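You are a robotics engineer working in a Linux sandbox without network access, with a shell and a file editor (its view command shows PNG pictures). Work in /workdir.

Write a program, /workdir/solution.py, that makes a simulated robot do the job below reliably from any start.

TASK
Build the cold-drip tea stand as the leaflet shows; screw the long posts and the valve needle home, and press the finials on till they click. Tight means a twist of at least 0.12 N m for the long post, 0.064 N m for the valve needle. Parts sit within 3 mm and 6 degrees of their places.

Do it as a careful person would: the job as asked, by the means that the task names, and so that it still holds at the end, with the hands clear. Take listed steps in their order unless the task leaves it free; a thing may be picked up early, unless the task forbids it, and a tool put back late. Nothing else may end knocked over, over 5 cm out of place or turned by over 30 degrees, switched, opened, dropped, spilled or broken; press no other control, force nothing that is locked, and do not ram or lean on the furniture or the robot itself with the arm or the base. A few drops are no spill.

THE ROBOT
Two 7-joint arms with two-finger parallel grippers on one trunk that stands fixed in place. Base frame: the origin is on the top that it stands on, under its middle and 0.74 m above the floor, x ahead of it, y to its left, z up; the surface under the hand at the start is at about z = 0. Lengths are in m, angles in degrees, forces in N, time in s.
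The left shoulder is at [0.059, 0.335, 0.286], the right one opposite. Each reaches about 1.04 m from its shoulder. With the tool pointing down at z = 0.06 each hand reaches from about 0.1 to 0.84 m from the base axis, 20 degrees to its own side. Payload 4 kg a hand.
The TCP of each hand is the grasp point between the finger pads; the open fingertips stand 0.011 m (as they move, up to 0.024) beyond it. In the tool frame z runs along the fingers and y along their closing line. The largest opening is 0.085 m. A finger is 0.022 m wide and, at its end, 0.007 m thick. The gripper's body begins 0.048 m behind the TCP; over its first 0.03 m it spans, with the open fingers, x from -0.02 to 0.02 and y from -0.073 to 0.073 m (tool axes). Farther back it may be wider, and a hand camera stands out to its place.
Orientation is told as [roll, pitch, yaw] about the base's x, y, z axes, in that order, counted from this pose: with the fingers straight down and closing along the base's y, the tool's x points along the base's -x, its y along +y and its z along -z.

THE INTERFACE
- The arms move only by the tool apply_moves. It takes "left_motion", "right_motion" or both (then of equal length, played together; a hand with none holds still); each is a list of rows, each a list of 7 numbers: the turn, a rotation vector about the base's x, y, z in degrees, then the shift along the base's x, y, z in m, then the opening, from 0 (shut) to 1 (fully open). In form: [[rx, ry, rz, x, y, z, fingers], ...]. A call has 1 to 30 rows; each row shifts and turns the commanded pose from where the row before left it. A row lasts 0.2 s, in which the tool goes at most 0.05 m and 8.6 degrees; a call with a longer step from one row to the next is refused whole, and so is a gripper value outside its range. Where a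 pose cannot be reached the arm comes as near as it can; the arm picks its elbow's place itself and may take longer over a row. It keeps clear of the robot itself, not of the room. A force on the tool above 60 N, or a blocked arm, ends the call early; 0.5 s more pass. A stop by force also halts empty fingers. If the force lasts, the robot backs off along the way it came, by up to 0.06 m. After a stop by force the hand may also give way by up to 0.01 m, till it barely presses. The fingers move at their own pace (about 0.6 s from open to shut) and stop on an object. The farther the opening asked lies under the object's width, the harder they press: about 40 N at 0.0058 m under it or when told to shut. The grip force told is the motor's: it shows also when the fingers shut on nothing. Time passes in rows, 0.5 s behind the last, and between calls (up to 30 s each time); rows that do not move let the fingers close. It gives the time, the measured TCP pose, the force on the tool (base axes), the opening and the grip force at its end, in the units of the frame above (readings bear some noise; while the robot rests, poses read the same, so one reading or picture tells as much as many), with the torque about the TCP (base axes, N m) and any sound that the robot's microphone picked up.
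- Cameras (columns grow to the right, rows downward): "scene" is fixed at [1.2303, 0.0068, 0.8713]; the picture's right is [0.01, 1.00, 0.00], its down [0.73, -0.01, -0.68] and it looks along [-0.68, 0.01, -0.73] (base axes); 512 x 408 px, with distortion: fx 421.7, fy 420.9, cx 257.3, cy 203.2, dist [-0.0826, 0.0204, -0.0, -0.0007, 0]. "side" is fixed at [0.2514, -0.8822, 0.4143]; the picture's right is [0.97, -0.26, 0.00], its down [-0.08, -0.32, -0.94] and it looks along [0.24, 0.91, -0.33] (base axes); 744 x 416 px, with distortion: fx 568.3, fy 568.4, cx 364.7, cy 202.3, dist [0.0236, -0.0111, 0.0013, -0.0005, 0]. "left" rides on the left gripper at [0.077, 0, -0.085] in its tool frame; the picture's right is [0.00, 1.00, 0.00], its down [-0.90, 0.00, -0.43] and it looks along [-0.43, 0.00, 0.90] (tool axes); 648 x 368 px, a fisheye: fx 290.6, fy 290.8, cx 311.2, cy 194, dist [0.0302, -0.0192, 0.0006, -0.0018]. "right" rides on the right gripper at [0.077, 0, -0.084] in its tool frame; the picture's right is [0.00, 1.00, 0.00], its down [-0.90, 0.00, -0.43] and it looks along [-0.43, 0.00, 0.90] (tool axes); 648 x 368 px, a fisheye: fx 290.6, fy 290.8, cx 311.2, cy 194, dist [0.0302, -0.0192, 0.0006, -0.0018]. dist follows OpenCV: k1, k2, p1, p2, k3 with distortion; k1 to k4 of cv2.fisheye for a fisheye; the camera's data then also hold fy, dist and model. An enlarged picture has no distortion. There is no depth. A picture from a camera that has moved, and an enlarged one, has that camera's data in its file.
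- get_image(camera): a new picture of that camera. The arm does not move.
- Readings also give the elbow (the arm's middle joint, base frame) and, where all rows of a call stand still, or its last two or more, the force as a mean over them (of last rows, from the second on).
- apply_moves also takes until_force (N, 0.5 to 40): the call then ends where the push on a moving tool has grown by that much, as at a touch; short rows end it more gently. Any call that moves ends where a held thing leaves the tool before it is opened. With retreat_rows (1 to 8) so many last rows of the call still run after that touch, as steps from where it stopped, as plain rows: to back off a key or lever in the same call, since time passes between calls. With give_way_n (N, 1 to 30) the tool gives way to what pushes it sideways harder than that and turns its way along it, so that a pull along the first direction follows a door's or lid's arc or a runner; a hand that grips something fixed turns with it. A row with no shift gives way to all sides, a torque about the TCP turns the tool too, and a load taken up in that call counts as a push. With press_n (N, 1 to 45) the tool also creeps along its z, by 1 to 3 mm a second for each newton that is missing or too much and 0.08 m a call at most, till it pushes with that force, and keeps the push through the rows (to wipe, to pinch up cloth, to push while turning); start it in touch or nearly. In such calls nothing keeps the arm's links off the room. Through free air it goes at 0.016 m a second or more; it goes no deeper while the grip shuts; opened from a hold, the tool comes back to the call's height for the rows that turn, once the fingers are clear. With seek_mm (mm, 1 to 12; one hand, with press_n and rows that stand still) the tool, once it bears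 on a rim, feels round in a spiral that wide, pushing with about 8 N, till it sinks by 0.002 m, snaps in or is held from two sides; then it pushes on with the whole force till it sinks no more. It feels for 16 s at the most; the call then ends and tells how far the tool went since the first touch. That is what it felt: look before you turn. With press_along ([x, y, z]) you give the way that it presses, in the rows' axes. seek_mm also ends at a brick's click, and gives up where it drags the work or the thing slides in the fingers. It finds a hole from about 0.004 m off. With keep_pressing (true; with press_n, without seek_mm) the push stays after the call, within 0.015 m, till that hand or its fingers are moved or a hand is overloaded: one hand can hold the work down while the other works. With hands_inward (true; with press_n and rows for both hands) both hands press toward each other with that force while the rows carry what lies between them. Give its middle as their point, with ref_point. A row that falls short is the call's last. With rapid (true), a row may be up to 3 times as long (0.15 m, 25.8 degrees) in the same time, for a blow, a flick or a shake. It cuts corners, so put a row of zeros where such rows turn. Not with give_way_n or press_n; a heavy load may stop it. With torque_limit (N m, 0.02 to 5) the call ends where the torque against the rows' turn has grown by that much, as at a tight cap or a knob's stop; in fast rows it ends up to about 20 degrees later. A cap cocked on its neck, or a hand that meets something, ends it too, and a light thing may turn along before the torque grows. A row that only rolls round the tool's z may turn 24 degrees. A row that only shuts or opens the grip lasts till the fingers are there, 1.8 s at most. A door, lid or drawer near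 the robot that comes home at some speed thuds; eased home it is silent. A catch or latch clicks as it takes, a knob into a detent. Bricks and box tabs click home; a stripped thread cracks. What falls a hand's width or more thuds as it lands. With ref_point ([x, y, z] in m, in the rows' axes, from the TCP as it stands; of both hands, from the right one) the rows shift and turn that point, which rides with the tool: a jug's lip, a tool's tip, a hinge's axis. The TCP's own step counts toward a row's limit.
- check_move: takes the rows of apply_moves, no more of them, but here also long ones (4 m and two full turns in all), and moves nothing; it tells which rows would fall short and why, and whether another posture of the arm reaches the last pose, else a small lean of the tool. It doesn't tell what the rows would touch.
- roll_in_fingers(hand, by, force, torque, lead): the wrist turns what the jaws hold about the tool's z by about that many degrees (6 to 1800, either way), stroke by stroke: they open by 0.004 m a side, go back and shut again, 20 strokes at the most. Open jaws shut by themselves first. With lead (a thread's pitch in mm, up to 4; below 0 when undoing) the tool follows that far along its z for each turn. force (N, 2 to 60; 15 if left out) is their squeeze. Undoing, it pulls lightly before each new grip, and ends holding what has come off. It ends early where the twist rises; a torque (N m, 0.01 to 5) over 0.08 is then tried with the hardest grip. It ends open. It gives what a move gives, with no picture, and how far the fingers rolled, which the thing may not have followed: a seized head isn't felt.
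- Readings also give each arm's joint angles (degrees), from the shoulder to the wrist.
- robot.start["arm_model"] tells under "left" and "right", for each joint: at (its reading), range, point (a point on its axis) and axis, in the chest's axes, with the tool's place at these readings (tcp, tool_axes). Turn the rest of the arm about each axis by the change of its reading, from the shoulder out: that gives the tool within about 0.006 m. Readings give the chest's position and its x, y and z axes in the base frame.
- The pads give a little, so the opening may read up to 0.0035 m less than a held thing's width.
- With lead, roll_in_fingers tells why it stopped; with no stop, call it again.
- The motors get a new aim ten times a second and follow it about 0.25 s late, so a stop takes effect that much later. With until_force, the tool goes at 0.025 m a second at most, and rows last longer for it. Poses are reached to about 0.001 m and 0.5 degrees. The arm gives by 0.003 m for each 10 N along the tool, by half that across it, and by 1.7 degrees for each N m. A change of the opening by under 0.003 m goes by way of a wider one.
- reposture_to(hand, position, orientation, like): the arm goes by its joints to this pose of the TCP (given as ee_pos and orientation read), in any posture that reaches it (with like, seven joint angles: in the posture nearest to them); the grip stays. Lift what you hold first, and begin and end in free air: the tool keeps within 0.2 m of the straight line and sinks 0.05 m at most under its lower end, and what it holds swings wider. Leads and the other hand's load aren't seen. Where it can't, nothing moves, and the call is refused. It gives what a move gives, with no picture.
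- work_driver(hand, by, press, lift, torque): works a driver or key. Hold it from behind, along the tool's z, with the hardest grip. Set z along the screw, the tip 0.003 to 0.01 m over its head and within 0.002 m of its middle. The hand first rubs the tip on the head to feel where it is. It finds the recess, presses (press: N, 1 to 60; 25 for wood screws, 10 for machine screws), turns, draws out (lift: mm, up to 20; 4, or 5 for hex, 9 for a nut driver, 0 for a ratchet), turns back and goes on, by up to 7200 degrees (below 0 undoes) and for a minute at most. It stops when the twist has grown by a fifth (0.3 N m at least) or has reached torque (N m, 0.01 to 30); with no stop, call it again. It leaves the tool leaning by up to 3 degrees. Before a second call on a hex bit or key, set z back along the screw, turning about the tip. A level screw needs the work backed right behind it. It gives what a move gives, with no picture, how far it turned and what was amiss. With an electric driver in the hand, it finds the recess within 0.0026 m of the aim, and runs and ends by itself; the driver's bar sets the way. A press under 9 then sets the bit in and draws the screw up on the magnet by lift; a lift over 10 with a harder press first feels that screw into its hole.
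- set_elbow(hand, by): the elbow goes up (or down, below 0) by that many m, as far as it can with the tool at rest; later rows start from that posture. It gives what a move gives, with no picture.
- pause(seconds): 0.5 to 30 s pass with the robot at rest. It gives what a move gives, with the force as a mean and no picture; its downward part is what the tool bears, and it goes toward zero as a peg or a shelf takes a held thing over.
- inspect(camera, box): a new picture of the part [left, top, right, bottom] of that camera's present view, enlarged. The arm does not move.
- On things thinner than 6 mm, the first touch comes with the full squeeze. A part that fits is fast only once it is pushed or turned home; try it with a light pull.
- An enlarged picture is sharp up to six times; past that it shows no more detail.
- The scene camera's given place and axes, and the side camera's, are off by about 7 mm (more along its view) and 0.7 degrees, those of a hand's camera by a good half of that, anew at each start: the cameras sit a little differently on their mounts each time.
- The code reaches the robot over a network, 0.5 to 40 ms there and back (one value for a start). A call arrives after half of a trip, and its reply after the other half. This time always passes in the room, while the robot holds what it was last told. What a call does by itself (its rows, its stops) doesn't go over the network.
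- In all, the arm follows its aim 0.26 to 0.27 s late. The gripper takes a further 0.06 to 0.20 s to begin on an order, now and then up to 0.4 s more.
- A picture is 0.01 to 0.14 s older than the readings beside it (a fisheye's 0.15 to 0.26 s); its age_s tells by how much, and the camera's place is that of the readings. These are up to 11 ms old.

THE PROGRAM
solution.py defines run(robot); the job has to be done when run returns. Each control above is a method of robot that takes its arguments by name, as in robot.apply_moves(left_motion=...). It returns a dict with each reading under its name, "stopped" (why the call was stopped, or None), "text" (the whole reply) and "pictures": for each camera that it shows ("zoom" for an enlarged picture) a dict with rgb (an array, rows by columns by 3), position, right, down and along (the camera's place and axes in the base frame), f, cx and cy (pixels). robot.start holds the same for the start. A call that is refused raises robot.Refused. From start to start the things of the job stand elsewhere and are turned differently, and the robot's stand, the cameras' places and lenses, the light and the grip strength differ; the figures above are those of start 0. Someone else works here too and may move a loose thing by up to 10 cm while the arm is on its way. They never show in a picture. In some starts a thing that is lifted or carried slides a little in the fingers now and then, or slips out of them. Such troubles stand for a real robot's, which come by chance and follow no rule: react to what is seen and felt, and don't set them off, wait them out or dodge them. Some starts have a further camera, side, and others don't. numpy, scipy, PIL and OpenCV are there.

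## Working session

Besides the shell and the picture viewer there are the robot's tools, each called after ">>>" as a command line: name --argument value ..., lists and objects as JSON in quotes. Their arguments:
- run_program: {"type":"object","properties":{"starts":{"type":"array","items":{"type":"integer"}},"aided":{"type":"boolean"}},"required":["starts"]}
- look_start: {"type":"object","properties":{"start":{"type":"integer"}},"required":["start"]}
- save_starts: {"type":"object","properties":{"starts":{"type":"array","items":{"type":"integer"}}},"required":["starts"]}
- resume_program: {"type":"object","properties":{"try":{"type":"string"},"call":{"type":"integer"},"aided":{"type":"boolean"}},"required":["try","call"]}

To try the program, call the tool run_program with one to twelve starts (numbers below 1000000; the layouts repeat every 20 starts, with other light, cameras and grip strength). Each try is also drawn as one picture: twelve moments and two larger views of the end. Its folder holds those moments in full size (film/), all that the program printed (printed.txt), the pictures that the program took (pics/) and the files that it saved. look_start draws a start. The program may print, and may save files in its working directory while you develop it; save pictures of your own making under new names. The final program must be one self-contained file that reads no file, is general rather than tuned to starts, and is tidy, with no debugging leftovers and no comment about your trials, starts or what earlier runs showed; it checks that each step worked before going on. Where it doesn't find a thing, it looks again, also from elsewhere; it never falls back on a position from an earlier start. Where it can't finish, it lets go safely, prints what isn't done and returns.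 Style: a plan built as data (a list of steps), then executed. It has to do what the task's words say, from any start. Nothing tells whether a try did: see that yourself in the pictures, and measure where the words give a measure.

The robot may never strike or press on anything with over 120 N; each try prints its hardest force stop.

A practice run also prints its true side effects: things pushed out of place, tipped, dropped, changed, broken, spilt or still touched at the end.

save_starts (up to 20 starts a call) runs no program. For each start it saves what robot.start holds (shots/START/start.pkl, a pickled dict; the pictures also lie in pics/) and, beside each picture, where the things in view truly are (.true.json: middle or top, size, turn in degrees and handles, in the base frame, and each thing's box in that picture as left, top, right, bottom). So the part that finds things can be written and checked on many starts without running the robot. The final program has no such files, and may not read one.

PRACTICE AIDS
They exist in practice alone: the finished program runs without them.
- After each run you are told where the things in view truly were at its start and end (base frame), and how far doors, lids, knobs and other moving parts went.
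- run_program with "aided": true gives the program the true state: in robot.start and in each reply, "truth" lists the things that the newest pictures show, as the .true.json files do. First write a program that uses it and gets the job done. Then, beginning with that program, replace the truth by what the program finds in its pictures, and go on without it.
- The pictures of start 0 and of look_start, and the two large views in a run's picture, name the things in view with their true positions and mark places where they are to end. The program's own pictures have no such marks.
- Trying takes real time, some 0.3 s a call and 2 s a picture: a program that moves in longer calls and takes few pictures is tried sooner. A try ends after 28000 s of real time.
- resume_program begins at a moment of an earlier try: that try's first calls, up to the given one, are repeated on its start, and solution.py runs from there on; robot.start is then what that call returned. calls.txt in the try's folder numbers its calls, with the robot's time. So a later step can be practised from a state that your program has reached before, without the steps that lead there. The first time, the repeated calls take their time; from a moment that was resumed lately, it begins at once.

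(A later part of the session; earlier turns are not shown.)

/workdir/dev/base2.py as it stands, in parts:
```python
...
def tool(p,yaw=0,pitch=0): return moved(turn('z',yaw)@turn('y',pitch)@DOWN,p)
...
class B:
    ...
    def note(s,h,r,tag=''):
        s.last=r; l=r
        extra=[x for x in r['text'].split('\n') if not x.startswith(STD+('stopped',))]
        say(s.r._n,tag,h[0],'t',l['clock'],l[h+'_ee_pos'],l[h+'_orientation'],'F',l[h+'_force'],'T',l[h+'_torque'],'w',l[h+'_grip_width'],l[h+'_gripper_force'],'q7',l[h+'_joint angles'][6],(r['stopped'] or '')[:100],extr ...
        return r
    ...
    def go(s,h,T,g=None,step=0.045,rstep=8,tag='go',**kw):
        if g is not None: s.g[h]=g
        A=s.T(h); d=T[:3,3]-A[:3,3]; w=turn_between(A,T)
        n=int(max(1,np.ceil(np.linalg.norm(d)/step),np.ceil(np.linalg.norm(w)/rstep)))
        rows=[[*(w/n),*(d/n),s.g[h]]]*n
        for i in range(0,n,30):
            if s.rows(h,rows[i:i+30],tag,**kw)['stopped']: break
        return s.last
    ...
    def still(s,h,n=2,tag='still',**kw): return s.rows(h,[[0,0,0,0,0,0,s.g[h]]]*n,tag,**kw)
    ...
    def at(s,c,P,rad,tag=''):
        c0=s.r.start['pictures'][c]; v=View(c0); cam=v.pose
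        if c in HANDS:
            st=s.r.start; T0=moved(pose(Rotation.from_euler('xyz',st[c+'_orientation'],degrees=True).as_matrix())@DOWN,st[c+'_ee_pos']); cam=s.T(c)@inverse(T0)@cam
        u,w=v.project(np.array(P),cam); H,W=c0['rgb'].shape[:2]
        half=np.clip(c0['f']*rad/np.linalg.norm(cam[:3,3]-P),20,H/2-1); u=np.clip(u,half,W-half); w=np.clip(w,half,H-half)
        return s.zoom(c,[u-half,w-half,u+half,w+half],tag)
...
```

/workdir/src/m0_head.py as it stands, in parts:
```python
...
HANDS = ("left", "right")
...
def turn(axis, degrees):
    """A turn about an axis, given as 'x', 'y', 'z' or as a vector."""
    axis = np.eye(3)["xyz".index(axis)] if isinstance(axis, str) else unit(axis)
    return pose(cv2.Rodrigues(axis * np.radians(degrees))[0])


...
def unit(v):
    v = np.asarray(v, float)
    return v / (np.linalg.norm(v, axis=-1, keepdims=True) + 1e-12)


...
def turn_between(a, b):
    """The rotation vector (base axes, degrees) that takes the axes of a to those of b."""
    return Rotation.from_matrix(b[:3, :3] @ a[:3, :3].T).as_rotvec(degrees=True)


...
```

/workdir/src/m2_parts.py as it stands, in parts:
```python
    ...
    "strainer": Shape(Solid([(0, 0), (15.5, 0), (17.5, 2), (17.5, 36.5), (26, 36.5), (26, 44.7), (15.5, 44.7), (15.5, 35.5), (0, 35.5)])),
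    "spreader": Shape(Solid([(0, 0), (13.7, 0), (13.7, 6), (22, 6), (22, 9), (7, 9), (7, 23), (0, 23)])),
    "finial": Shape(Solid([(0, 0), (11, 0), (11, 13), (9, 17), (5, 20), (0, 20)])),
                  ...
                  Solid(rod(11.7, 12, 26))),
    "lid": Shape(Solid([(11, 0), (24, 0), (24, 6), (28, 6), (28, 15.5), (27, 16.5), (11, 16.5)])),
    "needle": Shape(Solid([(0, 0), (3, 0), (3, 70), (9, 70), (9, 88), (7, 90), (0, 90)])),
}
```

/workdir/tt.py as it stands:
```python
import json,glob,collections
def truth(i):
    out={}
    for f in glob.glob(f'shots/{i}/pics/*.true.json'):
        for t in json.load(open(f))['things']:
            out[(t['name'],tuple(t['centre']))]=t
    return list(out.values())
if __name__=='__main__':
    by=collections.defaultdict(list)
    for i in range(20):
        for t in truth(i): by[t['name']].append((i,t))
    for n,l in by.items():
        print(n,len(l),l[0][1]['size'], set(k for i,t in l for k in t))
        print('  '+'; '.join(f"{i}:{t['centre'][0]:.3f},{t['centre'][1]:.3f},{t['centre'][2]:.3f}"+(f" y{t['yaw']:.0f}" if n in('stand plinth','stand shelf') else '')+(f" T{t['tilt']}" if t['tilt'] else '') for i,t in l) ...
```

View /workdir/start0/pics/000_scene.png

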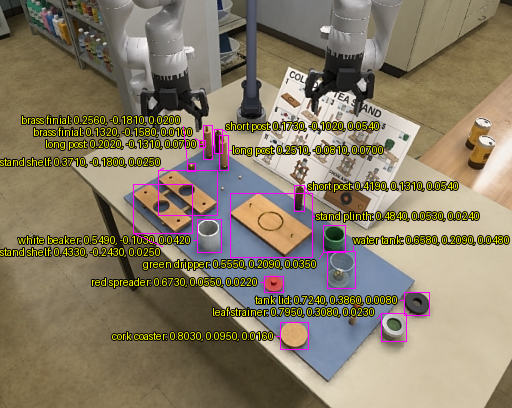

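View /workdir/start0/pics/000_side.png

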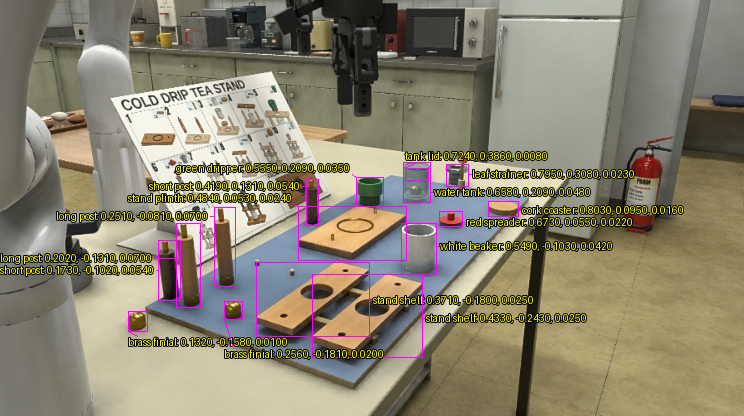

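```bash
cd /workdir && python3 - <<'E'
import re
s=open('src/m2_parts.py').read()
s=s.replace('[(0, 0), (13, 0), (13, 6), (22, 6)','[(0, 0), (13.7, 0), (13.7, 6), (22, 6)')
s=s.replace('[(11, 0), (23, 0), (23, 6), (28, 6)','[(11, 0), (24, 0), (24, 6), (28, 6)')
s=s.replace('[(0, 0), (3, 0), (3, 65), (9, 65), (9, 83), (7, 85), (0, 85)]','[(0, 0), (3, 0), (3, 70), (9, 70), (9, 88), (7, 90), (0, 90)]')
open('src/m2_parts.py','w').write(s)
E
cat > dev/e4.py <<'E'
def both(b,Ts):
    n=1; D={}
    for h,T in Ts.items():
        A=b.T(h); D[h]=(turn_between(A,T),T[:3,3]-A[:3,3]); n=max(n,int(np.ceil(np.linalg.norm(D[h][1])/.045)),int(np.ceil(np.linalg.norm(D[h][0])/8)))
    r=b.r.apply_moves(**{h+'_motion':[[*map(float,w/n),*map(float,d/n),1.0]]*n+[[0,0,0,0,0,0,1.0]] for h,(w,d) in D.items()})
    b.note('left',r); b.note('right',r)
def run(robot):
    b=B(robot); out=[]
    def shot(h,box,tag):
        r=robot.inspect(camera=h,box=[float(x) for x in box]); out.append(dict(r['pictures']['zoom'],hand=h,tag=tag,tool=b.T(h),truth=r.get('truth'),q=b.last[h+'_joint angles']))
    for x,y,z,pitch in ((0.24,0.2,0.36,0),(0.46,0.19,0.36,0),(0.66,0.19,0.35,-12)):
        both(b,{'left':tool([x,y,z],10,pitch),'right':tool([x,-y,z],-10,pitch)})
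        for h in HANDS: shot(h,[127,0,495,368],'survey')
    r=robot.get_image(camera='scene')
    P=np.array([t['centre'] for t in r['truth']+robot.start['truth'] if t['name']=='stand plinth'][0])
    park={'left':tool([0.4,0.45,0.36],30),'right':tool([0.35,-0.42,0.36],-30)}
    both(b,park)
    for h,s in (('left',1),('right',-1)):
        sh=np.array([0.059,s*.335,0]); d=(P-sh)*[1,1,0]; c=sh+unit(d)*min(np.linalg.norm(d),0.56)
        for yaw,z in ((0,0.30),(90,0.3),(180,0.3)):
            T=tool(c-turn('z',s*yaw)[:3,0]*0.04+[0,0,z],s*yaw); b.go(h,T); b.still(h,1)
            b.at(h,P,0.13,'plinth'); out.append(b.pics[-1])
        b.go(h,tool(c+[0,0,.34],s*90)); b.go(h,park[h])
    shot('left',[60,0,560,300],'wide')
    os.remove('log.pkl')
    pickle.dump(dict(views=out,start={k:v for k,v in robot.start.items() if k!='pictures'}),open('survey.pkl','wb'))
E
cat src/m0_head.py src/m1_shapes.py src/m2_parts.py src/m3_vision.py dev/base2.py dev/e4.py > solution.py && python3 -c "import solution" ; rm -f log.txt; python3 tt.py | grep -A1 -E "^(stand plinth|stand shelf|long post)"; python3 tt.py | grep -v "^ "; df -h . | tail -1
```

```text
stand plinth 20 [0.2, 0.11, 0.027] {'yaw', 'centre', 'tilt', 'box', 'size', 'name', 'foot_top_z'}
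  0:0.484,0.053,0.024 y45; 1:0.484,0.053,0.024 y45; 2:0.514,0.103,0.024 y134; 3:0.403,0.027,0.024 y36; 4:0.505,0.127,0.024 y-144; 5:0.486,0.051,0.024 y46; 6:0.513,0.166,0.024 y-143; 7:0.702,0.019,0.024 y41; 8:0.489,0.104,0.024 y-95; 9:0.484,0.053,0.024 y45; 10:0.484,0.053,0.024 y45; 11:0.484,0.053,0.024 y45; 12:0.455,0.030,0.024 y90; 13:0.484,0.053,0.024 y45; 14:0.477,0.032,0.024 y-143; 15:0.435,0.029,0.024 y-75; 16:0.494,0.061,0.024 y45; 17:0.484,0.053,0.024 y45; 18:0.464,0.051,0.024 y-133; 19:0.484,0.053,0.024 y45
--
stand shelf 40 [0.19, 0.058, 0.01] {'yaw', 'centre', 'tilt', 'box', 'size', 'name', 'foot_top_z'}
  0:0.371,-0.180,0.025 y45; 0:0.433,-0.243,0.025 y45; 1:0.371,-0.180,0.025 y45; 1:0.433,-0.243,0.025 y45; 2:0.385,-0.174,0.025 y45; 2:0.447,-0.236,0.025 y45; 3:0.371,-0.180,0.025 y45; 3:0.433,-0.243,0.025 y45; 4:0.371,-0.180,0.025 y45; 4:0.433,-0.243,0.025 y45; 5:0.377,-0.184,0.025 y46; 5:0.440,-0.245,0.025 y46; 6:0.371,-0.180,0.025 y45; 6:0.433,-0.243,0.025 y45; 7:0.371,-0.180,0.025 y45; 7:0.433,-0.243,0.025 y45; 8:0.540,-0.165,0.025 y90; 8:0.628,-0.165,0.025 y90; 9:0.371,-0.180,0.025 y45; 9:0.433,-0.243,0.025 y45; 10:0.371,-0.180,0.025 y45; 10:0.433,-0.243,0.025 y45; 11:0.371,-0.180,0.025 y45; 11:0.433,-0.243,0.025 y45; 12:0.540,-0.215,0.025 y90; 12:0.628,-0.215,0.025 y90; 13:0.371,-0.180,0.025 y45; 13:0.433,-0.243,0.025 y45; 14:0.371,-0.180,0.025 y45; 14:0.433,-0.243,0.025 y45; 15:0.540,-0.215,0.025 y90; 15:0.628,-0.215,0.025 y90; 16:0.380,-0.171,0.025 y45; 16:0.442,-0.234,0.025 y45; 17:0.371,-0.180,0.025 y45; 17:0.433,-0.243,0.025 y45; 18:0.381,-0.179,0.025 y46; 18:0.444,-0.240,0.025 y46; 19:0.371,-0.180,0.025 y45; 19:0.433,-0.243,0.025 y45
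--
long post 40 [0.022, 0.022, 0.12] {'yaw', 'centre', 'tilt', 'box', 'size', 'name', 'foot_top_z'}
  0:0.202,-0.131,0.070; 0:0.251,-0.081,0.070; 1:0.202,-0.131,0.070; 1:0.251,-0.081,0.070; 2:0.215,-0.125,0.070; 2:0.264,-0.076,0.070; 3:0.202,-0.131,0.070; 3:0.251,-0.081,0.070; 4:0.202,-0.131,0.070; 4:0.251,-0.081,0.070; 5:0.206,-0.138,0.070; 5:0.255,-0.087,0.070; 6:0.202,-0.131,0.070; 6:0.251,-0.081,0.070; 7:0.202,-0.131,0.070; 7:0.251,-0.081,0.070; 8:0.385,-0.250,0.070; 8:0.385,-0.180,0.070; 9:0.202,-0.131,0.070; 9:0.251,-0.081,0.070; 10:0.202,-0.131,0.070; 10:0.251,-0.081,0.070; 11:0.202,-0.131,0.070; 11:0.251,-0.081,0.070; 12:0.385,-0.300,0.070; 12:0.385,-0.230,0.070; 13:0.202,-0.131,0.070; 13:0.251,-0.081,0.070; 14:0.202,-0.131,0.070; 14:0.251,-0.081,0.070; 15:0.385,-0.300,0.070; 15:0.385,-0.230,0.070; 16:0.210,-0.121,0.070; 16:0.260,-0.072,0.070; 17:0.202,-0.131,0.070; 17:0.251,-0.081,0.070; 18:0.210,-0.133,0.070; 18:0.258,-0.082,0.070; 19:0.202,-0.131,0.070; 19:0.251,-0.081,0.070
stand plinth 20 [0.2, 0.11, 0.027] {'centre', 'tilt', 'yaw', 'size', 'foot_top_z', 'name', 'box'}
cork coaster 20 [0.058, 0.058, 0.012] {'centre', 'tilt', 'yaw', 'size', 'foot_top_z', 'name', 'box'}
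white beaker 20 [0.054, 0.054, 0.064] {'centre', 'tilt', 'yaw', 'size', 'foot_top_z', 'name', 'box'}
stand shelf 40 [0.19, 0.058, 0.01] {'centre', 'tilt', 'yaw', 'size', 'foot_top_z', 'name', 'box'}
short post 40 [0.022, 0.022, 0.087] {'centre', 'tilt', 'yaw', 'size', 'foot_top_z', 'name', 'box'}
green dripper 20 [0.054, 0.054, 0.05] {'centre', 'tilt', 'yaw', 'size', 'foot_top_z', 'name', 'box'}
leaf strainer 20 [0.052, 0.052, 0.045] {'centre', 'tilt', 'yaw', 'size', 'foot_top_z', 'name', 'box'}
red spreader 20 [0.044, 0.044, 0.023] {'centre', 'tilt', 'yaw', 'size', 'foot_top_z', 'name', 'box'}
water tank 20 [0.056, 0.056, 0.075] {'centre', 'tilt', 'yaw', 'size', 'foot_top_z', 'name', 'box'}
tank lid 20 [0.056, 0.056, 0.016] {'centre', 'tilt', 'yaw', 'size', 'foot_top_z', 'name', 'box'}
long post 40 [0.022, 0.022, 0.12] {'centre', 'tilt', 'yaw', 'size', 'foot_top_z', 'name', 'box'}
brass finial 40 [0.022, 0.022, 0.02] {'centre', 'tilt', 'yaw', 'size', 'foot_top_z', 'name', 'box'}
/dev/vda        252G  1.8G   80G   3% /
```

>>> run_program --starts '[0,1,2,3,4,5,6,7,8,9]' --aided true

```text
start 0: the program ran to its end; ended at 45 s after 34 calls; force stops 0; side effects: none; picture: runs/011_start0/film.png
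truly, at the start (base frame, m): stand plinth middle [0.484, 0.053, 0.024], turned 45.0 degrees; cork coaster middle [0.803, 0.095, 0.016], turned 104.0 degrees; white beaker middle [0.549, -0.103, 0.042], turned 164.0 degrees; stand shelf middle [0.371, -0.18, 0.025], turned 45.0 degrees; short post middle [0.173, -0.102, 0.054], turned 109.0 degrees; stand shelf middle [0.433, -0.243, 0.025], turned 45.0 degrees; short post middle [0.419, 0.131, 0.054], turned 158.0 degrees; green dripper middle [0.555, 0.209, 0.035], turned 45.0 degrees; leaf strainer middle [0.795, 0.308, 0.023], turned 106.0 degrees; red spreader middle [0.673, 0.055, 0.022], turned -132.0 degrees; water tank middle [0.658, 0.209, 0.048], turned -144.0 degrees; tank lid middle [0.724, 0.386, 0.008], turned 56.0 degrees; long post middle [0.202, -0.131, 0.07], turned 45.0 degrees; brass finial middle [0.132, -0.158, 0.01], turned 173.0 degrees; long post middle [0.251, -0.081, 0.07], turned 45.0 degrees; brass finial middle [0.256, -0.181, 0.02], turned -144.0 degrees
truly, at the end (base frame, m): stand plinth middle [0.484, 0.053, 0.024], turned 45.0 degrees; cork coaster middle [0.803, 0.095, 0.016], turned 104.0 degrees; white beaker middle [0.549, -0.103, 0.042], turned 164.0 degrees; stand shelf middle [0.371, -0.18, 0.025], turned 45.0 degrees; short post middle [0.173, -0.102, 0.054], turned 109.0 degrees; stand shelf middle [0.433, -0.243, 0.025], turned 45.0 degrees; short post middle [0.419, 0.131, 0.054], turned 158.0 degrees; green dripper middle [0.555, 0.209, 0.035], turned 45.0 degrees; leaf strainer middle [0.795, 0.308, 0.023], turned 106.0 degrees; red spreader middle [0.673, 0.055, 0.022], turned -132.0 degrees; water tank middle [0.658, 0.209, 0.048], turned -144.0 degrees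; tank lid middle [0.724, 0.386, 0.008], turned 56.0 degrees; long post middle [0.202, -0.131, 0.07], turned 45.0 degrees; brass finial middle [0.132, -0.158, 0.01], turned 173.0 degrees; long post middle [0.251, -0.081, 0.07], turned 45.0 degrees; brass finial middle [0.256, -0.181, 0.02], turned -144.0 degrees

start 1: the program ran to its end; ended at 45 s after 34 calls; force stops 0; side effects: none; picture: runs/011_start1/film.png
truly, at the start (base frame, m): stand plinth middle [0.484, 0.053, 0.024], turned 45.0 degrees; cork coaster middle [0.634, -0.042, 0.016], turned 113.0 degrees; white beaker middle [0.583, -0.11, 0.042], turned -121.0 degrees; stand shelf middle [0.371, -0.18, 0.025], turned 45.0 degrees; short post middle [0.124, -0.12, 0.044], turned 170.0 degrees; stand shelf middle [0.433, -0.243, 0.025], turned 45.0 degrees; short post middle [0.379, 0.172, 0.03], turned -136.0 degrees; green dripper middle [0.719, 0.09, 0.035], turned 171.0 degrees; leaf strainer middle [0.585, 0.37, 0.023], turned 146.0 degrees; red spreader middle [0.674, 0.291, 0.022], turned 86.0 degrees; water tank middle [0.794, 0.166, 0.048], turned 114.0 degrees; tank lid middle [0.821, 0.288, 0.008], turned -52.0 degrees; long post middle [0.202, -0.131, 0.07], turned 45.0 degrees; brass finial middle [0.272, -0.334, 0.011], turned 137.0 degrees; long post middle [0.251, -0.081, 0.07], turned 45.0 degrees; brass finial middle [0.552, -0.182, 0.02], turned -115.0 degrees
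truly, at the end (base frame, m): stand plinth middle [0.484, 0.053, 0.024], turned 45.0 degrees; cork coaster middle [0.634, -0.042, 0.016], turned 113.0 degrees; white beaker middle [0.583, -0.11, 0.042], turned -121.0 degrees; stand shelf middle [0.371, -0.18, 0.025], turned 45.0 degrees; short post middle [0.124, -0.12, 0.044], turned 170.0 degrees; stand shelf middle [0.433, -0.243, 0.025], turned 45.0 degrees; short post middle [0.379, 0.172, 0.03], turned -136.0 degrees; green dripper middle [0.719, 0.09, 0.035], turned 171.0 degrees; leaf strainer middle [0.585, 0.37, 0.023], turned 146.0 degrees; red spreader middle [0.674, 0.291, 0.022], turned 86.0 degrees; water tank middle [0.794, 0.166, 0.048], turned 114.0 degrees; tank lid middle [0.821, 0.288, 0.008], turned -52.0 degrees; long post middle [0.202, -0.131, 0.07], turned 45.0 degrees; brass finial middle [0.272, -0.334, 0.011], turned 137.0 degrees; long post middle [0.251, -0.081, 0.07], turned 45.0 degrees; brass finial middle [0.552, -0.182, 0.02], turned -115.0 degrees

start 2: the program ran to its end; ended at 44 s after 34 calls; force stops 0; side effects: none; picture: runs/011_start2/film.png
truly, at the start (base frame, m): stand plinth middle [0.514, 0.103, 0.024], turned 134.0 degrees; cork coaster middle [0.825, 0.085, 0.016], turned -123.0 degrees; white beaker middle [0.698, 0.063, 0.042], turned -129.0 degrees; stand shelf middle [0.385, -0.174, 0.025], turned 45.0 degrees; short post middle [0.287, -0.184, 0.054], turned 27.0 degrees; stand shelf middle [0.447, -0.236, 0.025], turned 45.0 degrees; short post middle [0.387, 0.018, 0.054], turned -171.0 degrees; green dripper middle [0.6, 0.281, 0.035], turned -64.0 degrees; leaf strainer middle [0.648, 0.41, 0.023], turned 107.0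 degrees; red spreader middle [0.778, 0.342, 0.012], turned -73.0 degrees; water tank middle [0.523, -0.091, 0.048], turned -63.0 degrees; tank lid middle [0.699, -0.054, 0.017], turned -121.0 degrees; long post middle [0.215, -0.125, 0.07], turned 45.0 degrees; brass finial middle [0.325, 0.029, 0.02], turned 36.0 degrees; long post middle [0.264, -0.076, 0.07], turned 45.0 degrees; brass finial middle [0.585, -0.046, 0.02], turned -80.0 degrees
truly, at the end (base frame, m): stand plinth middle [0.514, 0.103, 0.024], turned 134.0 degrees; cork coaster middle [0.825, 0.085, 0.016], turned -123.0 degrees; white beaker middle [0.698, 0.063, 0.042], turned -129.0 degrees; stand shelf middle [0.385, -0.174, 0.025], turned 45.0 degrees; short post middle [0.287, -0.184, 0.054], turned 27.0 degrees; stand shelf middle [0.447, -0.236, 0.025], turned 45.0 degrees; short post middle [0.387, 0.018, 0.054], turned -171.0 degrees; green dripper middle [0.6, 0.281, 0.035], turned -64.0 degrees; leaf strainer middle [0.648, 0.41, 0.023], turned 107.0 degrees; red spreader middle [0.778, 0.342, 0.012], turned -73.0 degrees; water tank middle [0.523, -0.091, 0.048], turned -63.0 degrees; tank lid middle [0.699, -0.054, 0.017], turned -121.0 degrees; long post middle [0.215, -0.125, 0.07], turned 45.0 degrees; brass finial middle [0.325, 0.029, 0.02], turned 36.0 degrees; long post middle [0.264, -0.076, 0.07], turned 45.0 degrees; brass finial middle [0.585, -0.046, 0.02], turned -80.0 degrees

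start 3: the program ran to its end; ended at 43 s after 34 calls; force stops 0; side effects: none; picture: runs/011_start3/film.png
truly, at the start (base frame, m): stand plinth middle [0.403, 0.027, 0.024], turned 36.0 degrees; cork coaster middle [0.742, 0.151, 0.016], turned 135.0 degrees; white beaker middle [0.48, -0.08, 0.042], turned -165.0 degrees; stand shelf middle [0.371, -0.18, 0.025], turned 45.0 degrees; short post middle [0.158, -0.076, 0.044], turned 111.0 degrees; stand shelf middle [0.433, -0.243, 0.025], turned 45.0 degrees; short post middle [0.626, -0.139, 0.044], turned 169.0 degrees; green dripper middle [0.815, 0.281, 0.029], turned -152.0 degrees; leaf strainer middle [0.577, 0.358, 0.023], turned 9.0 degrees; red spreader middle [0.687, 0.262, 0.022], turned 30.0 degrees; water tank middle [0.82, 0.105, 0.048], turned -162.0 degrees; tank lid middle [0.769, 0.354, 0.008], turned 24.0 degrees; long post middle [0.202, -0.131, 0.07], turned 45.0 degrees; brass finial middle [0.272, -0.17, 0.02], turned 81.0 degrees; long post middle [0.251, -0.081, 0.07], turned 45.0 degrees; brass finial middle [0.511, -0.011, 0.02], turned 59.0 degrees
truly, at the end (base frame, m): stand plinth middle [0.403, 0.027, 0.024], turned 36.0 degrees; cork coaster middle [0.742, 0.151, 0.016], turned 135.0 degrees; white beaker middle [0.48, -0.08, 0.042], turned -165.0 degrees; stand shelf middle [0.371, -0.18, 0.025], turned 45.0 degrees; short post middle [0.158, -0.076, 0.044], turned 111.0 degrees; stand shelf middle [0.433, -0.243, 0.025], turned 45.0 degrees; short post middle [0.626, -0.139, 0.044], turned 169.0 degrees; green dripper middle [0.815, 0.281, 0.029], turned -152.0 degrees; leaf strainer middle [0.577, 0.358, 0.023], turned 9.0 degrees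; red spreader middle [0.687, 0.262, 0.022], turned 30.0 degrees; water tank middle [0.82, 0.105, 0.048], turned -162.0 degrees; tank lid middle [0.769, 0.354, 0.008], turned 24.0 degrees; long post middle [0.202, -0.131, 0.07], turned 45.0 degrees; brass finial middle [0.272, -0.17, 0.02], turned 81.0 degrees; long post middle [0.251, -0.081, 0.07], turned 45.0 degrees; brass finial middle [0.511, -0.011, 0.02], turned 59.0 degrees

start 4: the program ran to its end; ended at 44 s after 34 calls; force stops 0; side effects: none; picture: runs/011_start4/film.png
truly, at the start (base frame, m): stand plinth middle [0.505, 0.127, 0.024], turned -144.0 degrees; cork coaster middle [0.716, 0.256, 0.016], turned -57.0 degrees; white beaker middle [0.59, 0.008, 0.042], turned -111.0 degrees; stand shelf middle [0.371, -0.18, 0.025], turned 45.0 degrees; short post middle [0.149, -0.207, 0.011], turned -45.0 degrees; stand shelf middle [0.433, -0.243, 0.025], turned 45.0 degrees; short post middle [0.581, -0.178, 0.044], turned 67.0 degrees; green dripper middle [0.769, 0.358, 0.025], turned -17.0 degrees; leaf strainer middle [0.663, 0.053, 0.033], turned -142.0 degrees; red spreader middle [0.576, 0.37, 0.012], turned -91.0 degrees; water tank middle [0.807, 0.151, 0.048], turned 1.0 degrees; tank lid middle [0.689, -0.064, 0.016], turned 74.0 degrees; long post middle [0.202, -0.131, 0.07], turned 45.0 degrees; brass finial middle [0.171, -0.051, 0.01], turned 37.0 degrees; long post middle [0.251, -0.081, 0.07], turned 45.0 degrees; brass finial middle [0.142, -0.103, 0.01], turned 161.0 degrees
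truly, at the end (base frame, m): stand plinth middle [0.505, 0.127, 0.024], turned -144.0 degrees; cork coaster middle [0.716, 0.256, 0.016], turned -57.0 degrees; white beaker middle [0.59, 0.008, 0.042], turned -111.0 degrees; stand shelf middle [0.371, -0.18, 0.025], turned 45.0 degrees; short post middle [0.149, -0.207, 0.011], turned -45.0 degrees; stand shelf middle [0.433, -0.243, 0.025], turned 45.0 degrees; short post middle [0.581, -0.178, 0.044], turned 67.0 degrees; green dripper middle [0.769, 0.358, 0.025], turned -17.0 degrees; leaf strainer middle [0.663, 0.053, 0.033], turned -142.0 degrees; red spreader middle [0.576, 0.37, 0.012], turned -91.0 degrees; water tank middle [0.807, 0.151, 0.048], turned 1.0 degrees; tank lid middle [0.689, -0.064, 0.016], turned 74.0 degrees; long post middle [0.202, -0.131, 0.07], turned 45.0 degrees; brass finial middle [0.171, -0.051, 0.01], turned 37.0 degrees; long post middle [0.251, -0.081, 0.07], turned 45.0 degrees; brass finial middle [0.142, -0.103, 0.01], turned 161.0 degrees

start 5: the program ran to its end; ended at 47 s after 34 calls; force stops 0; side effects: none; picture: runs/011_start5/film.png
truly, at the start (base frame, m): stand plinth middle [0.486, 0.051, 0.024], turned 46.0 degrees; cork coaster middle [0.687, 0.049, 0.016], turned -11.0 degrees; white beaker middle [0.617, -0.093, 0.042], turned 127.0 degrees; stand shelf middle [0.377, -0.184, 0.025], turned 46.0 degrees; short post middle [0.593, 0.014, 0.054], turned 29.0 degrees; stand shelf middle [0.44, -0.245, 0.025], turned 46.0 degrees; short post middle [0.363, -0.044, 0.054], turned 66.0 degrees; green dripper middle [0.724, 0.177, 0.035], turned 45.0 degrees; leaf strainer middle [0.612, 0.436, 0.022], turned -125.0 degrees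; red spreader middle [0.547, 0.215, 0.022], turned 71.0 degrees; water tank middle [0.621, 0.178, 0.048], turned -43.0 degrees; tank lid middle [0.808, 0.147, 0.018], turned 161.0 degrees; long post middle [0.206, -0.138, 0.07], turned 46.0 degrees; brass finial middle [0.128, -0.196, 0.01], turned 88.0 degrees; long post middle [0.255, -0.087, 0.07], turned 46.0 degrees; brass finial middle [0.318, 0.012, 0.02], turned 68.0 degrees
truly, at the end (base frame, m): stand plinth middle [0.486, 0.051, 0.024], turned 46.0 degrees; cork coaster middle [0.687, 0.049, 0.016], turned -11.0 degrees; white beaker middle [0.617, -0.093, 0.042], turned 127.0 degrees; stand shelf middle [0.377, -0.184, 0.025], turned 46.0 degrees; short post middle [0.593, 0.014, 0.054], turned 29.0 degrees; stand shelf middle [0.44, -0.245, 0.025], turned 46.0 degrees; short post middle [0.363, -0.044, 0.054], turned 66.0 degrees; green dripper middle [0.724, 0.177, 0.035], turned 45.0 degrees; leaf strainer middle [0.612, 0.436, 0.022], turned -125.0 degrees; red spreader middle [0.547, 0.215, 0.022], turned 71.0 degrees; water tank middle [0.621, 0.178, 0.048], turned -43.0 degrees; tank lid middle [0.808, 0.147, 0.018], turned 161.0 degrees; long post middle [0.206, -0.138, 0.07], turned 46.0 degrees; brass finial middle [0.128, -0.196, 0.01], turned 88.0 degrees; long post middle [0.255, -0.087, 0.07], turned 46.0 degrees; brass finial middle [0.318, 0.012, 0.02], turned 68.0 degrees

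start 6: the program ran to its end; ended at 45 s after 34 calls; force stops 0; side effects: none; picture: runs/011_start6/film.png
truly, at the start (base frame, m): stand plinth middle [0.513, 0.166, 0.024], turned -143.0 degrees; cork coaster middle [0.721, 0.158, 0.016], turned -134.0 degrees; white beaker middle [0.516, -0.105, 0.042], turned -109.0 degrees; stand shelf middle [0.371, -0.18, 0.025], turned 45.0 degrees; short post middle [0.247, -0.311, 0.011], turned -46.0 degrees; stand shelf middle [0.433, -0.243, 0.025], turned 45.0 degrees; short post middle [0.105, -0.072, 0.011], turned -136.0 degrees; green dripper middle [0.626, 0.405, 0.025], turned 94.0 degrees; leaf strainer middle [0.68, 0.053, 0.033], turned 169.0 degrees; red spreader middle [0.573, 0.343, 0.012], turned -121.0 degrees; water tank middle [0.892, 0.266, 0.027], turned 131.0 degrees; tank lid middle [0.737, -0.011, 0.017], turned -34.0 degrees; long post middle [0.202, -0.131, 0.07], turned 45.0 degrees; brass finial middle [0.328, -0.064, 0.02], turned 30.0 degrees; long post middle [0.251, -0.081, 0.07], turned 45.0 degrees; brass finial middle [0.397, -0.072, 0.02], turned 119.0 degrees
truly, at the end (base frame, m): stand plinth middle [0.513, 0.166, 0.024], turned -143.0 degrees; cork coaster middle [0.721, 0.158, 0.016], turned -134.0 degrees; white beaker middle [0.516, -0.105, 0.042], turned -109.0 degrees; stand shelf middle [0.371, -0.18, 0.025], turned 45.0 degrees; short post middle [0.247, -0.311, 0.011], turned -46.0 degrees; stand shelf middle [0.433, -0.243, 0.025], turned 45.0 degrees; short post middle [0.105, -0.072, 0.011], turned -136.0 degrees; green dripper middle [0.626, 0.405, 0.025], turned 94.0 degrees; leaf strainer middle [0.68, 0.053, 0.033], turned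 169.0 degrees; red spreader middle [0.573, 0.343, 0.012], turned -121.0 degrees; water tank middle [0.892, 0.266, 0.027], turned 131.0 degrees; tank lid middle [0.737, -0.011, 0.017], turned -34.0 degrees; long post middle [0.202, -0.131, 0.07], turned 45.0 degrees; brass finial middle [0.328, -0.064, 0.02], turned 30.0 degrees; long post middle [0.251, -0.081, 0.07], turned 45.0 degrees; brass finial middle [0.397, -0.072, 0.02], turned 119.0 degrees

start 7: the program ran to its end; ended at 44 s after 34 calls; force stops 0; side effects: none; picture: runs/011_start7/film.png
truly, at the start (base frame, m): stand plinth middle [0.702, 0.019, 0.024], turned 41.0 degrees; cork coaster middle [0.585, -0.161, 0.016], turned 134.0 degrees; white beaker middle [0.42, 0.086, 0.042], turned -15.0 degrees; stand shelf middle [0.371, -0.18, 0.025], turned 45.0 degrees; short post middle [0.583, 0.068, 0.054], turned 100.0 degrees; stand shelf middle [0.433, -0.243, 0.025], turned 45.0 degrees; short post middle [0.375, -0.045, 0.054], turned 117.0 degrees; green dripper middle [0.624, 0.402, 0.025], turned -161.0 degrees; leaf strainer middle [0.75, 0.365, 0.023], turned -108.0 degrees; red spreader middle [0.592, 0.237, 0.022], turned 20.0 degrees; water tank middle [0.669, 0.197, 0.048], turned 126.0 degrees; tank lid middle [0.831, 0.258, 0.014], turned -161.0 degrees; long post middle [0.202, -0.131, 0.07], turned 45.0 degrees; brass finial middle [0.121, -0.173, 0.01], turned -88.0 degrees; long post middle [0.251, -0.081, 0.07], turned 45.0 degrees; brass finial middle [0.109, -0.109, 0.01], turned 34.0 degrees
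truly, at the end (base frame, m): stand plinth middle [0.702, 0.019, 0.024], turned 41.0 degrees; cork coaster middle [0.585, -0.161, 0.016], turned 134.0 degrees; white beaker middle [0.42, 0.086, 0.042], turned -15.0 degrees; stand shelf middle [0.371, -0.18, 0.025], turned 45.0 degrees; short post middle [0.583, 0.068, 0.054], turned 100.0 degrees; stand shelf middle [0.433, -0.243, 0.025], turned 45.0 degrees; short post middle [0.375, -0.045, 0.054], turned 117.0 degrees; green dripper middle [0.624, 0.402, 0.025], turned -161.0 degrees; leaf strainer middle [0.75, 0.365, 0.023], turned -108.0 degrees; red spreader middle [0.592, 0.237, 0.022], turned 20.0 degrees; water tank middle [0.669, 0.197, 0.048], turned 126.0 degrees; tank lid middle [0.831, 0.258, 0.014], turned -161.0 degrees; long post middle [0.202, -0.131, 0.07], turned 45.0 degrees; brass finial middle [0.121, -0.173, 0.01], turned -88.0 degrees; long post middle [0.251, -0.081, 0.07], turned 45.0 degrees; brass finial middle [0.109, -0.109, 0.01], turned 34.0 degrees

start 8: the program ran to its end; ended at 44 s after 34 calls; force stops 0; side effects: none; picture: runs/011_start8/film.png
truly, at the start (base frame, m): stand plinth middle [0.489, 0.104, 0.024], turned -95.0 degrees; cork coaster middle [0.636, 0.087, 0.016], turned -12.0 degrees; white beaker middle [0.649, 0.005, 0.042], turned 109.0 degrees; stand shelf middle [0.54, -0.165, 0.025], turned 90.0 degrees; short post middle [0.345, -0.191, 0.054], turned 161.0 degrees; stand shelf middle [0.628, -0.165, 0.025], turned 90.0 degrees; short post middle [0.46, -0.048, 0.054], turned -53.0 degrees; green dripper middle [0.391, 0.278, 0.035], turned 4.0 degrees; leaf strainer middle [0.466, 0.437, 0.033], turned 72.0 degrees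; red spreader middle [0.309, 0.353, 0.012], turned -9.0 degrees; water tank middle [0.515, 0.276, 0.048], turned 86.0 degrees; tank lid middle [0.654, 0.239, 0.018], turned 116.0 degrees; long post middle [0.385, -0.25, 0.07], turned 90.0 degrees; brass finial middle [0.367, 0.048, 0.02], turned 152.0 degrees; long post middle [0.385, -0.18, 0.07], turned 90.0 degrees; brass finial middle [0.321, -0.276, 0.014], turned 71.0 degrees
truly, at the end (base frame, m): stand plinth middle [0.489, 0.104, 0.024], turned -95.0 degrees; cork coaster middle [0.636, 0.087, 0.016], turned -12.0 degrees; white beaker middle [0.649, 0.005, 0.042], turned 109.0 degrees; stand shelf middle [0.54, -0.165, 0.025], turned 90.0 degrees; short post middle [0.345, -0.191, 0.054], turned 161.0 degrees; stand shelf middle [0.628, -0.165, 0.025], turned 90.0 degrees; short post middle [0.46, -0.048, 0.054], turned -53.0 degrees; green dripper middle [0.391, 0.278, 0.035], turned 4.0 degrees; leaf strainer middle [0.466, 0.437, 0.033], turned 72.0 degrees; red spreader middle [0.309, 0.353, 0.012], turned -9.0 degrees; water tank middle [0.515, 0.276, 0.048], turned 86.0 degrees; tank lid middle [0.654, 0.239, 0.018], turned 116.0 degrees; long post middle [0.385, -0.25, 0.07], turned 90.0 degrees; brass finial middle [0.367, 0.048, 0.02], turned 152.0 degrees; long post middle [0.385, -0.18, 0.07], turned 90.0 degrees; brass finial middle [0.321, -0.276, 0.014], turned 71.0 degrees

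start 9: the program ran to its end; ended at 45 s after 34 calls; force stops 0; side effects: none; picture: runs/011_start9/film.png
truly, at the start (base frame, m): stand plinth middle [0.484, 0.053, 0.024], turned 45.0 degrees; cork coaster middle [0.775, 0.03, 0.016], turned 35.0 degrees; white beaker middle [0.582, -0.138, 0.042], turned 78.0 degrees; stand shelf middle [0.371, -0.18, 0.025], turned 45.0 degrees; short post middle [0.244, -0.292, 0.011], turned 134.0 degrees; stand shelf middle [0.433, -0.243, 0.025], turned 45.0 degrees; short post middle [0.378, -0.025, 0.054], turned 165.0 degrees; green dripper middle [0.639, 0.175, 0.035], turned 7.0 degrees; leaf strainer middle [0.419, 0.124, 0.033], turned 130.0 degrees; red spreader middle [0.769, 0.341, 0.012], turned 118.0 degrees; water tank middle [0.602, -0.002, 0.048], turned -141.0 degrees; tank lid middle [0.819, 0.165, 0.018], turned -17.0 degrees; long post middle [0.202, -0.131, 0.07], turned 45.0 degrees; brass finial middle [0.153, -0.211, 0.01], turned -51.0 degrees; long post middle [0.251, -0.081, 0.07], turned 45.0 degrees; brass finial middle [0.465, -0.098, 0.02], turned -134.0 degrees
truly, at the end (base frame, m): stand plinth middle [0.484, 0.053, 0.024], turned 45.0 degrees; cork coaster middle [0.775, 0.03, 0.016], turned 35.0 degrees; white beaker middle [0.582, -0.138, 0.042], turned 78.0 degrees; stand shelf middle [0.371, -0.18, 0.025], turned 45.0 degrees; short post middle [0.244, -0.292, 0.011], turned 134.0 degrees; stand shelf middle [0.433, -0.243, 0.025], turned 45.0 degrees; short post middle [0.378, -0.025, 0.054], turned 165.0 degrees; green dripper middle [0.639, 0.175, 0.035], turned 7.0 degrees; leaf strainer middle [0.419, 0.124, 0.033], turned 130.0 degrees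; red spreader middle [0.769, 0.341, 0.012], turned 118.0 degrees; water tank middle [0.602, -0.002, 0.048], turned -141.0 degrees; tank lid middle [0.819, 0.165, 0.018], turned -17.0 degrees; long post middle [0.202, -0.131, 0.07], turned 45.0 degrees; brass finial middle [0.153, -0.211, 0.01], turned -51.0 degrees; long post middle [0.251, -0.081, 0.07], turned 45.0 degrees; brass finial middle [0.465, -0.098, 0.02], turned -134.0 degrees
```

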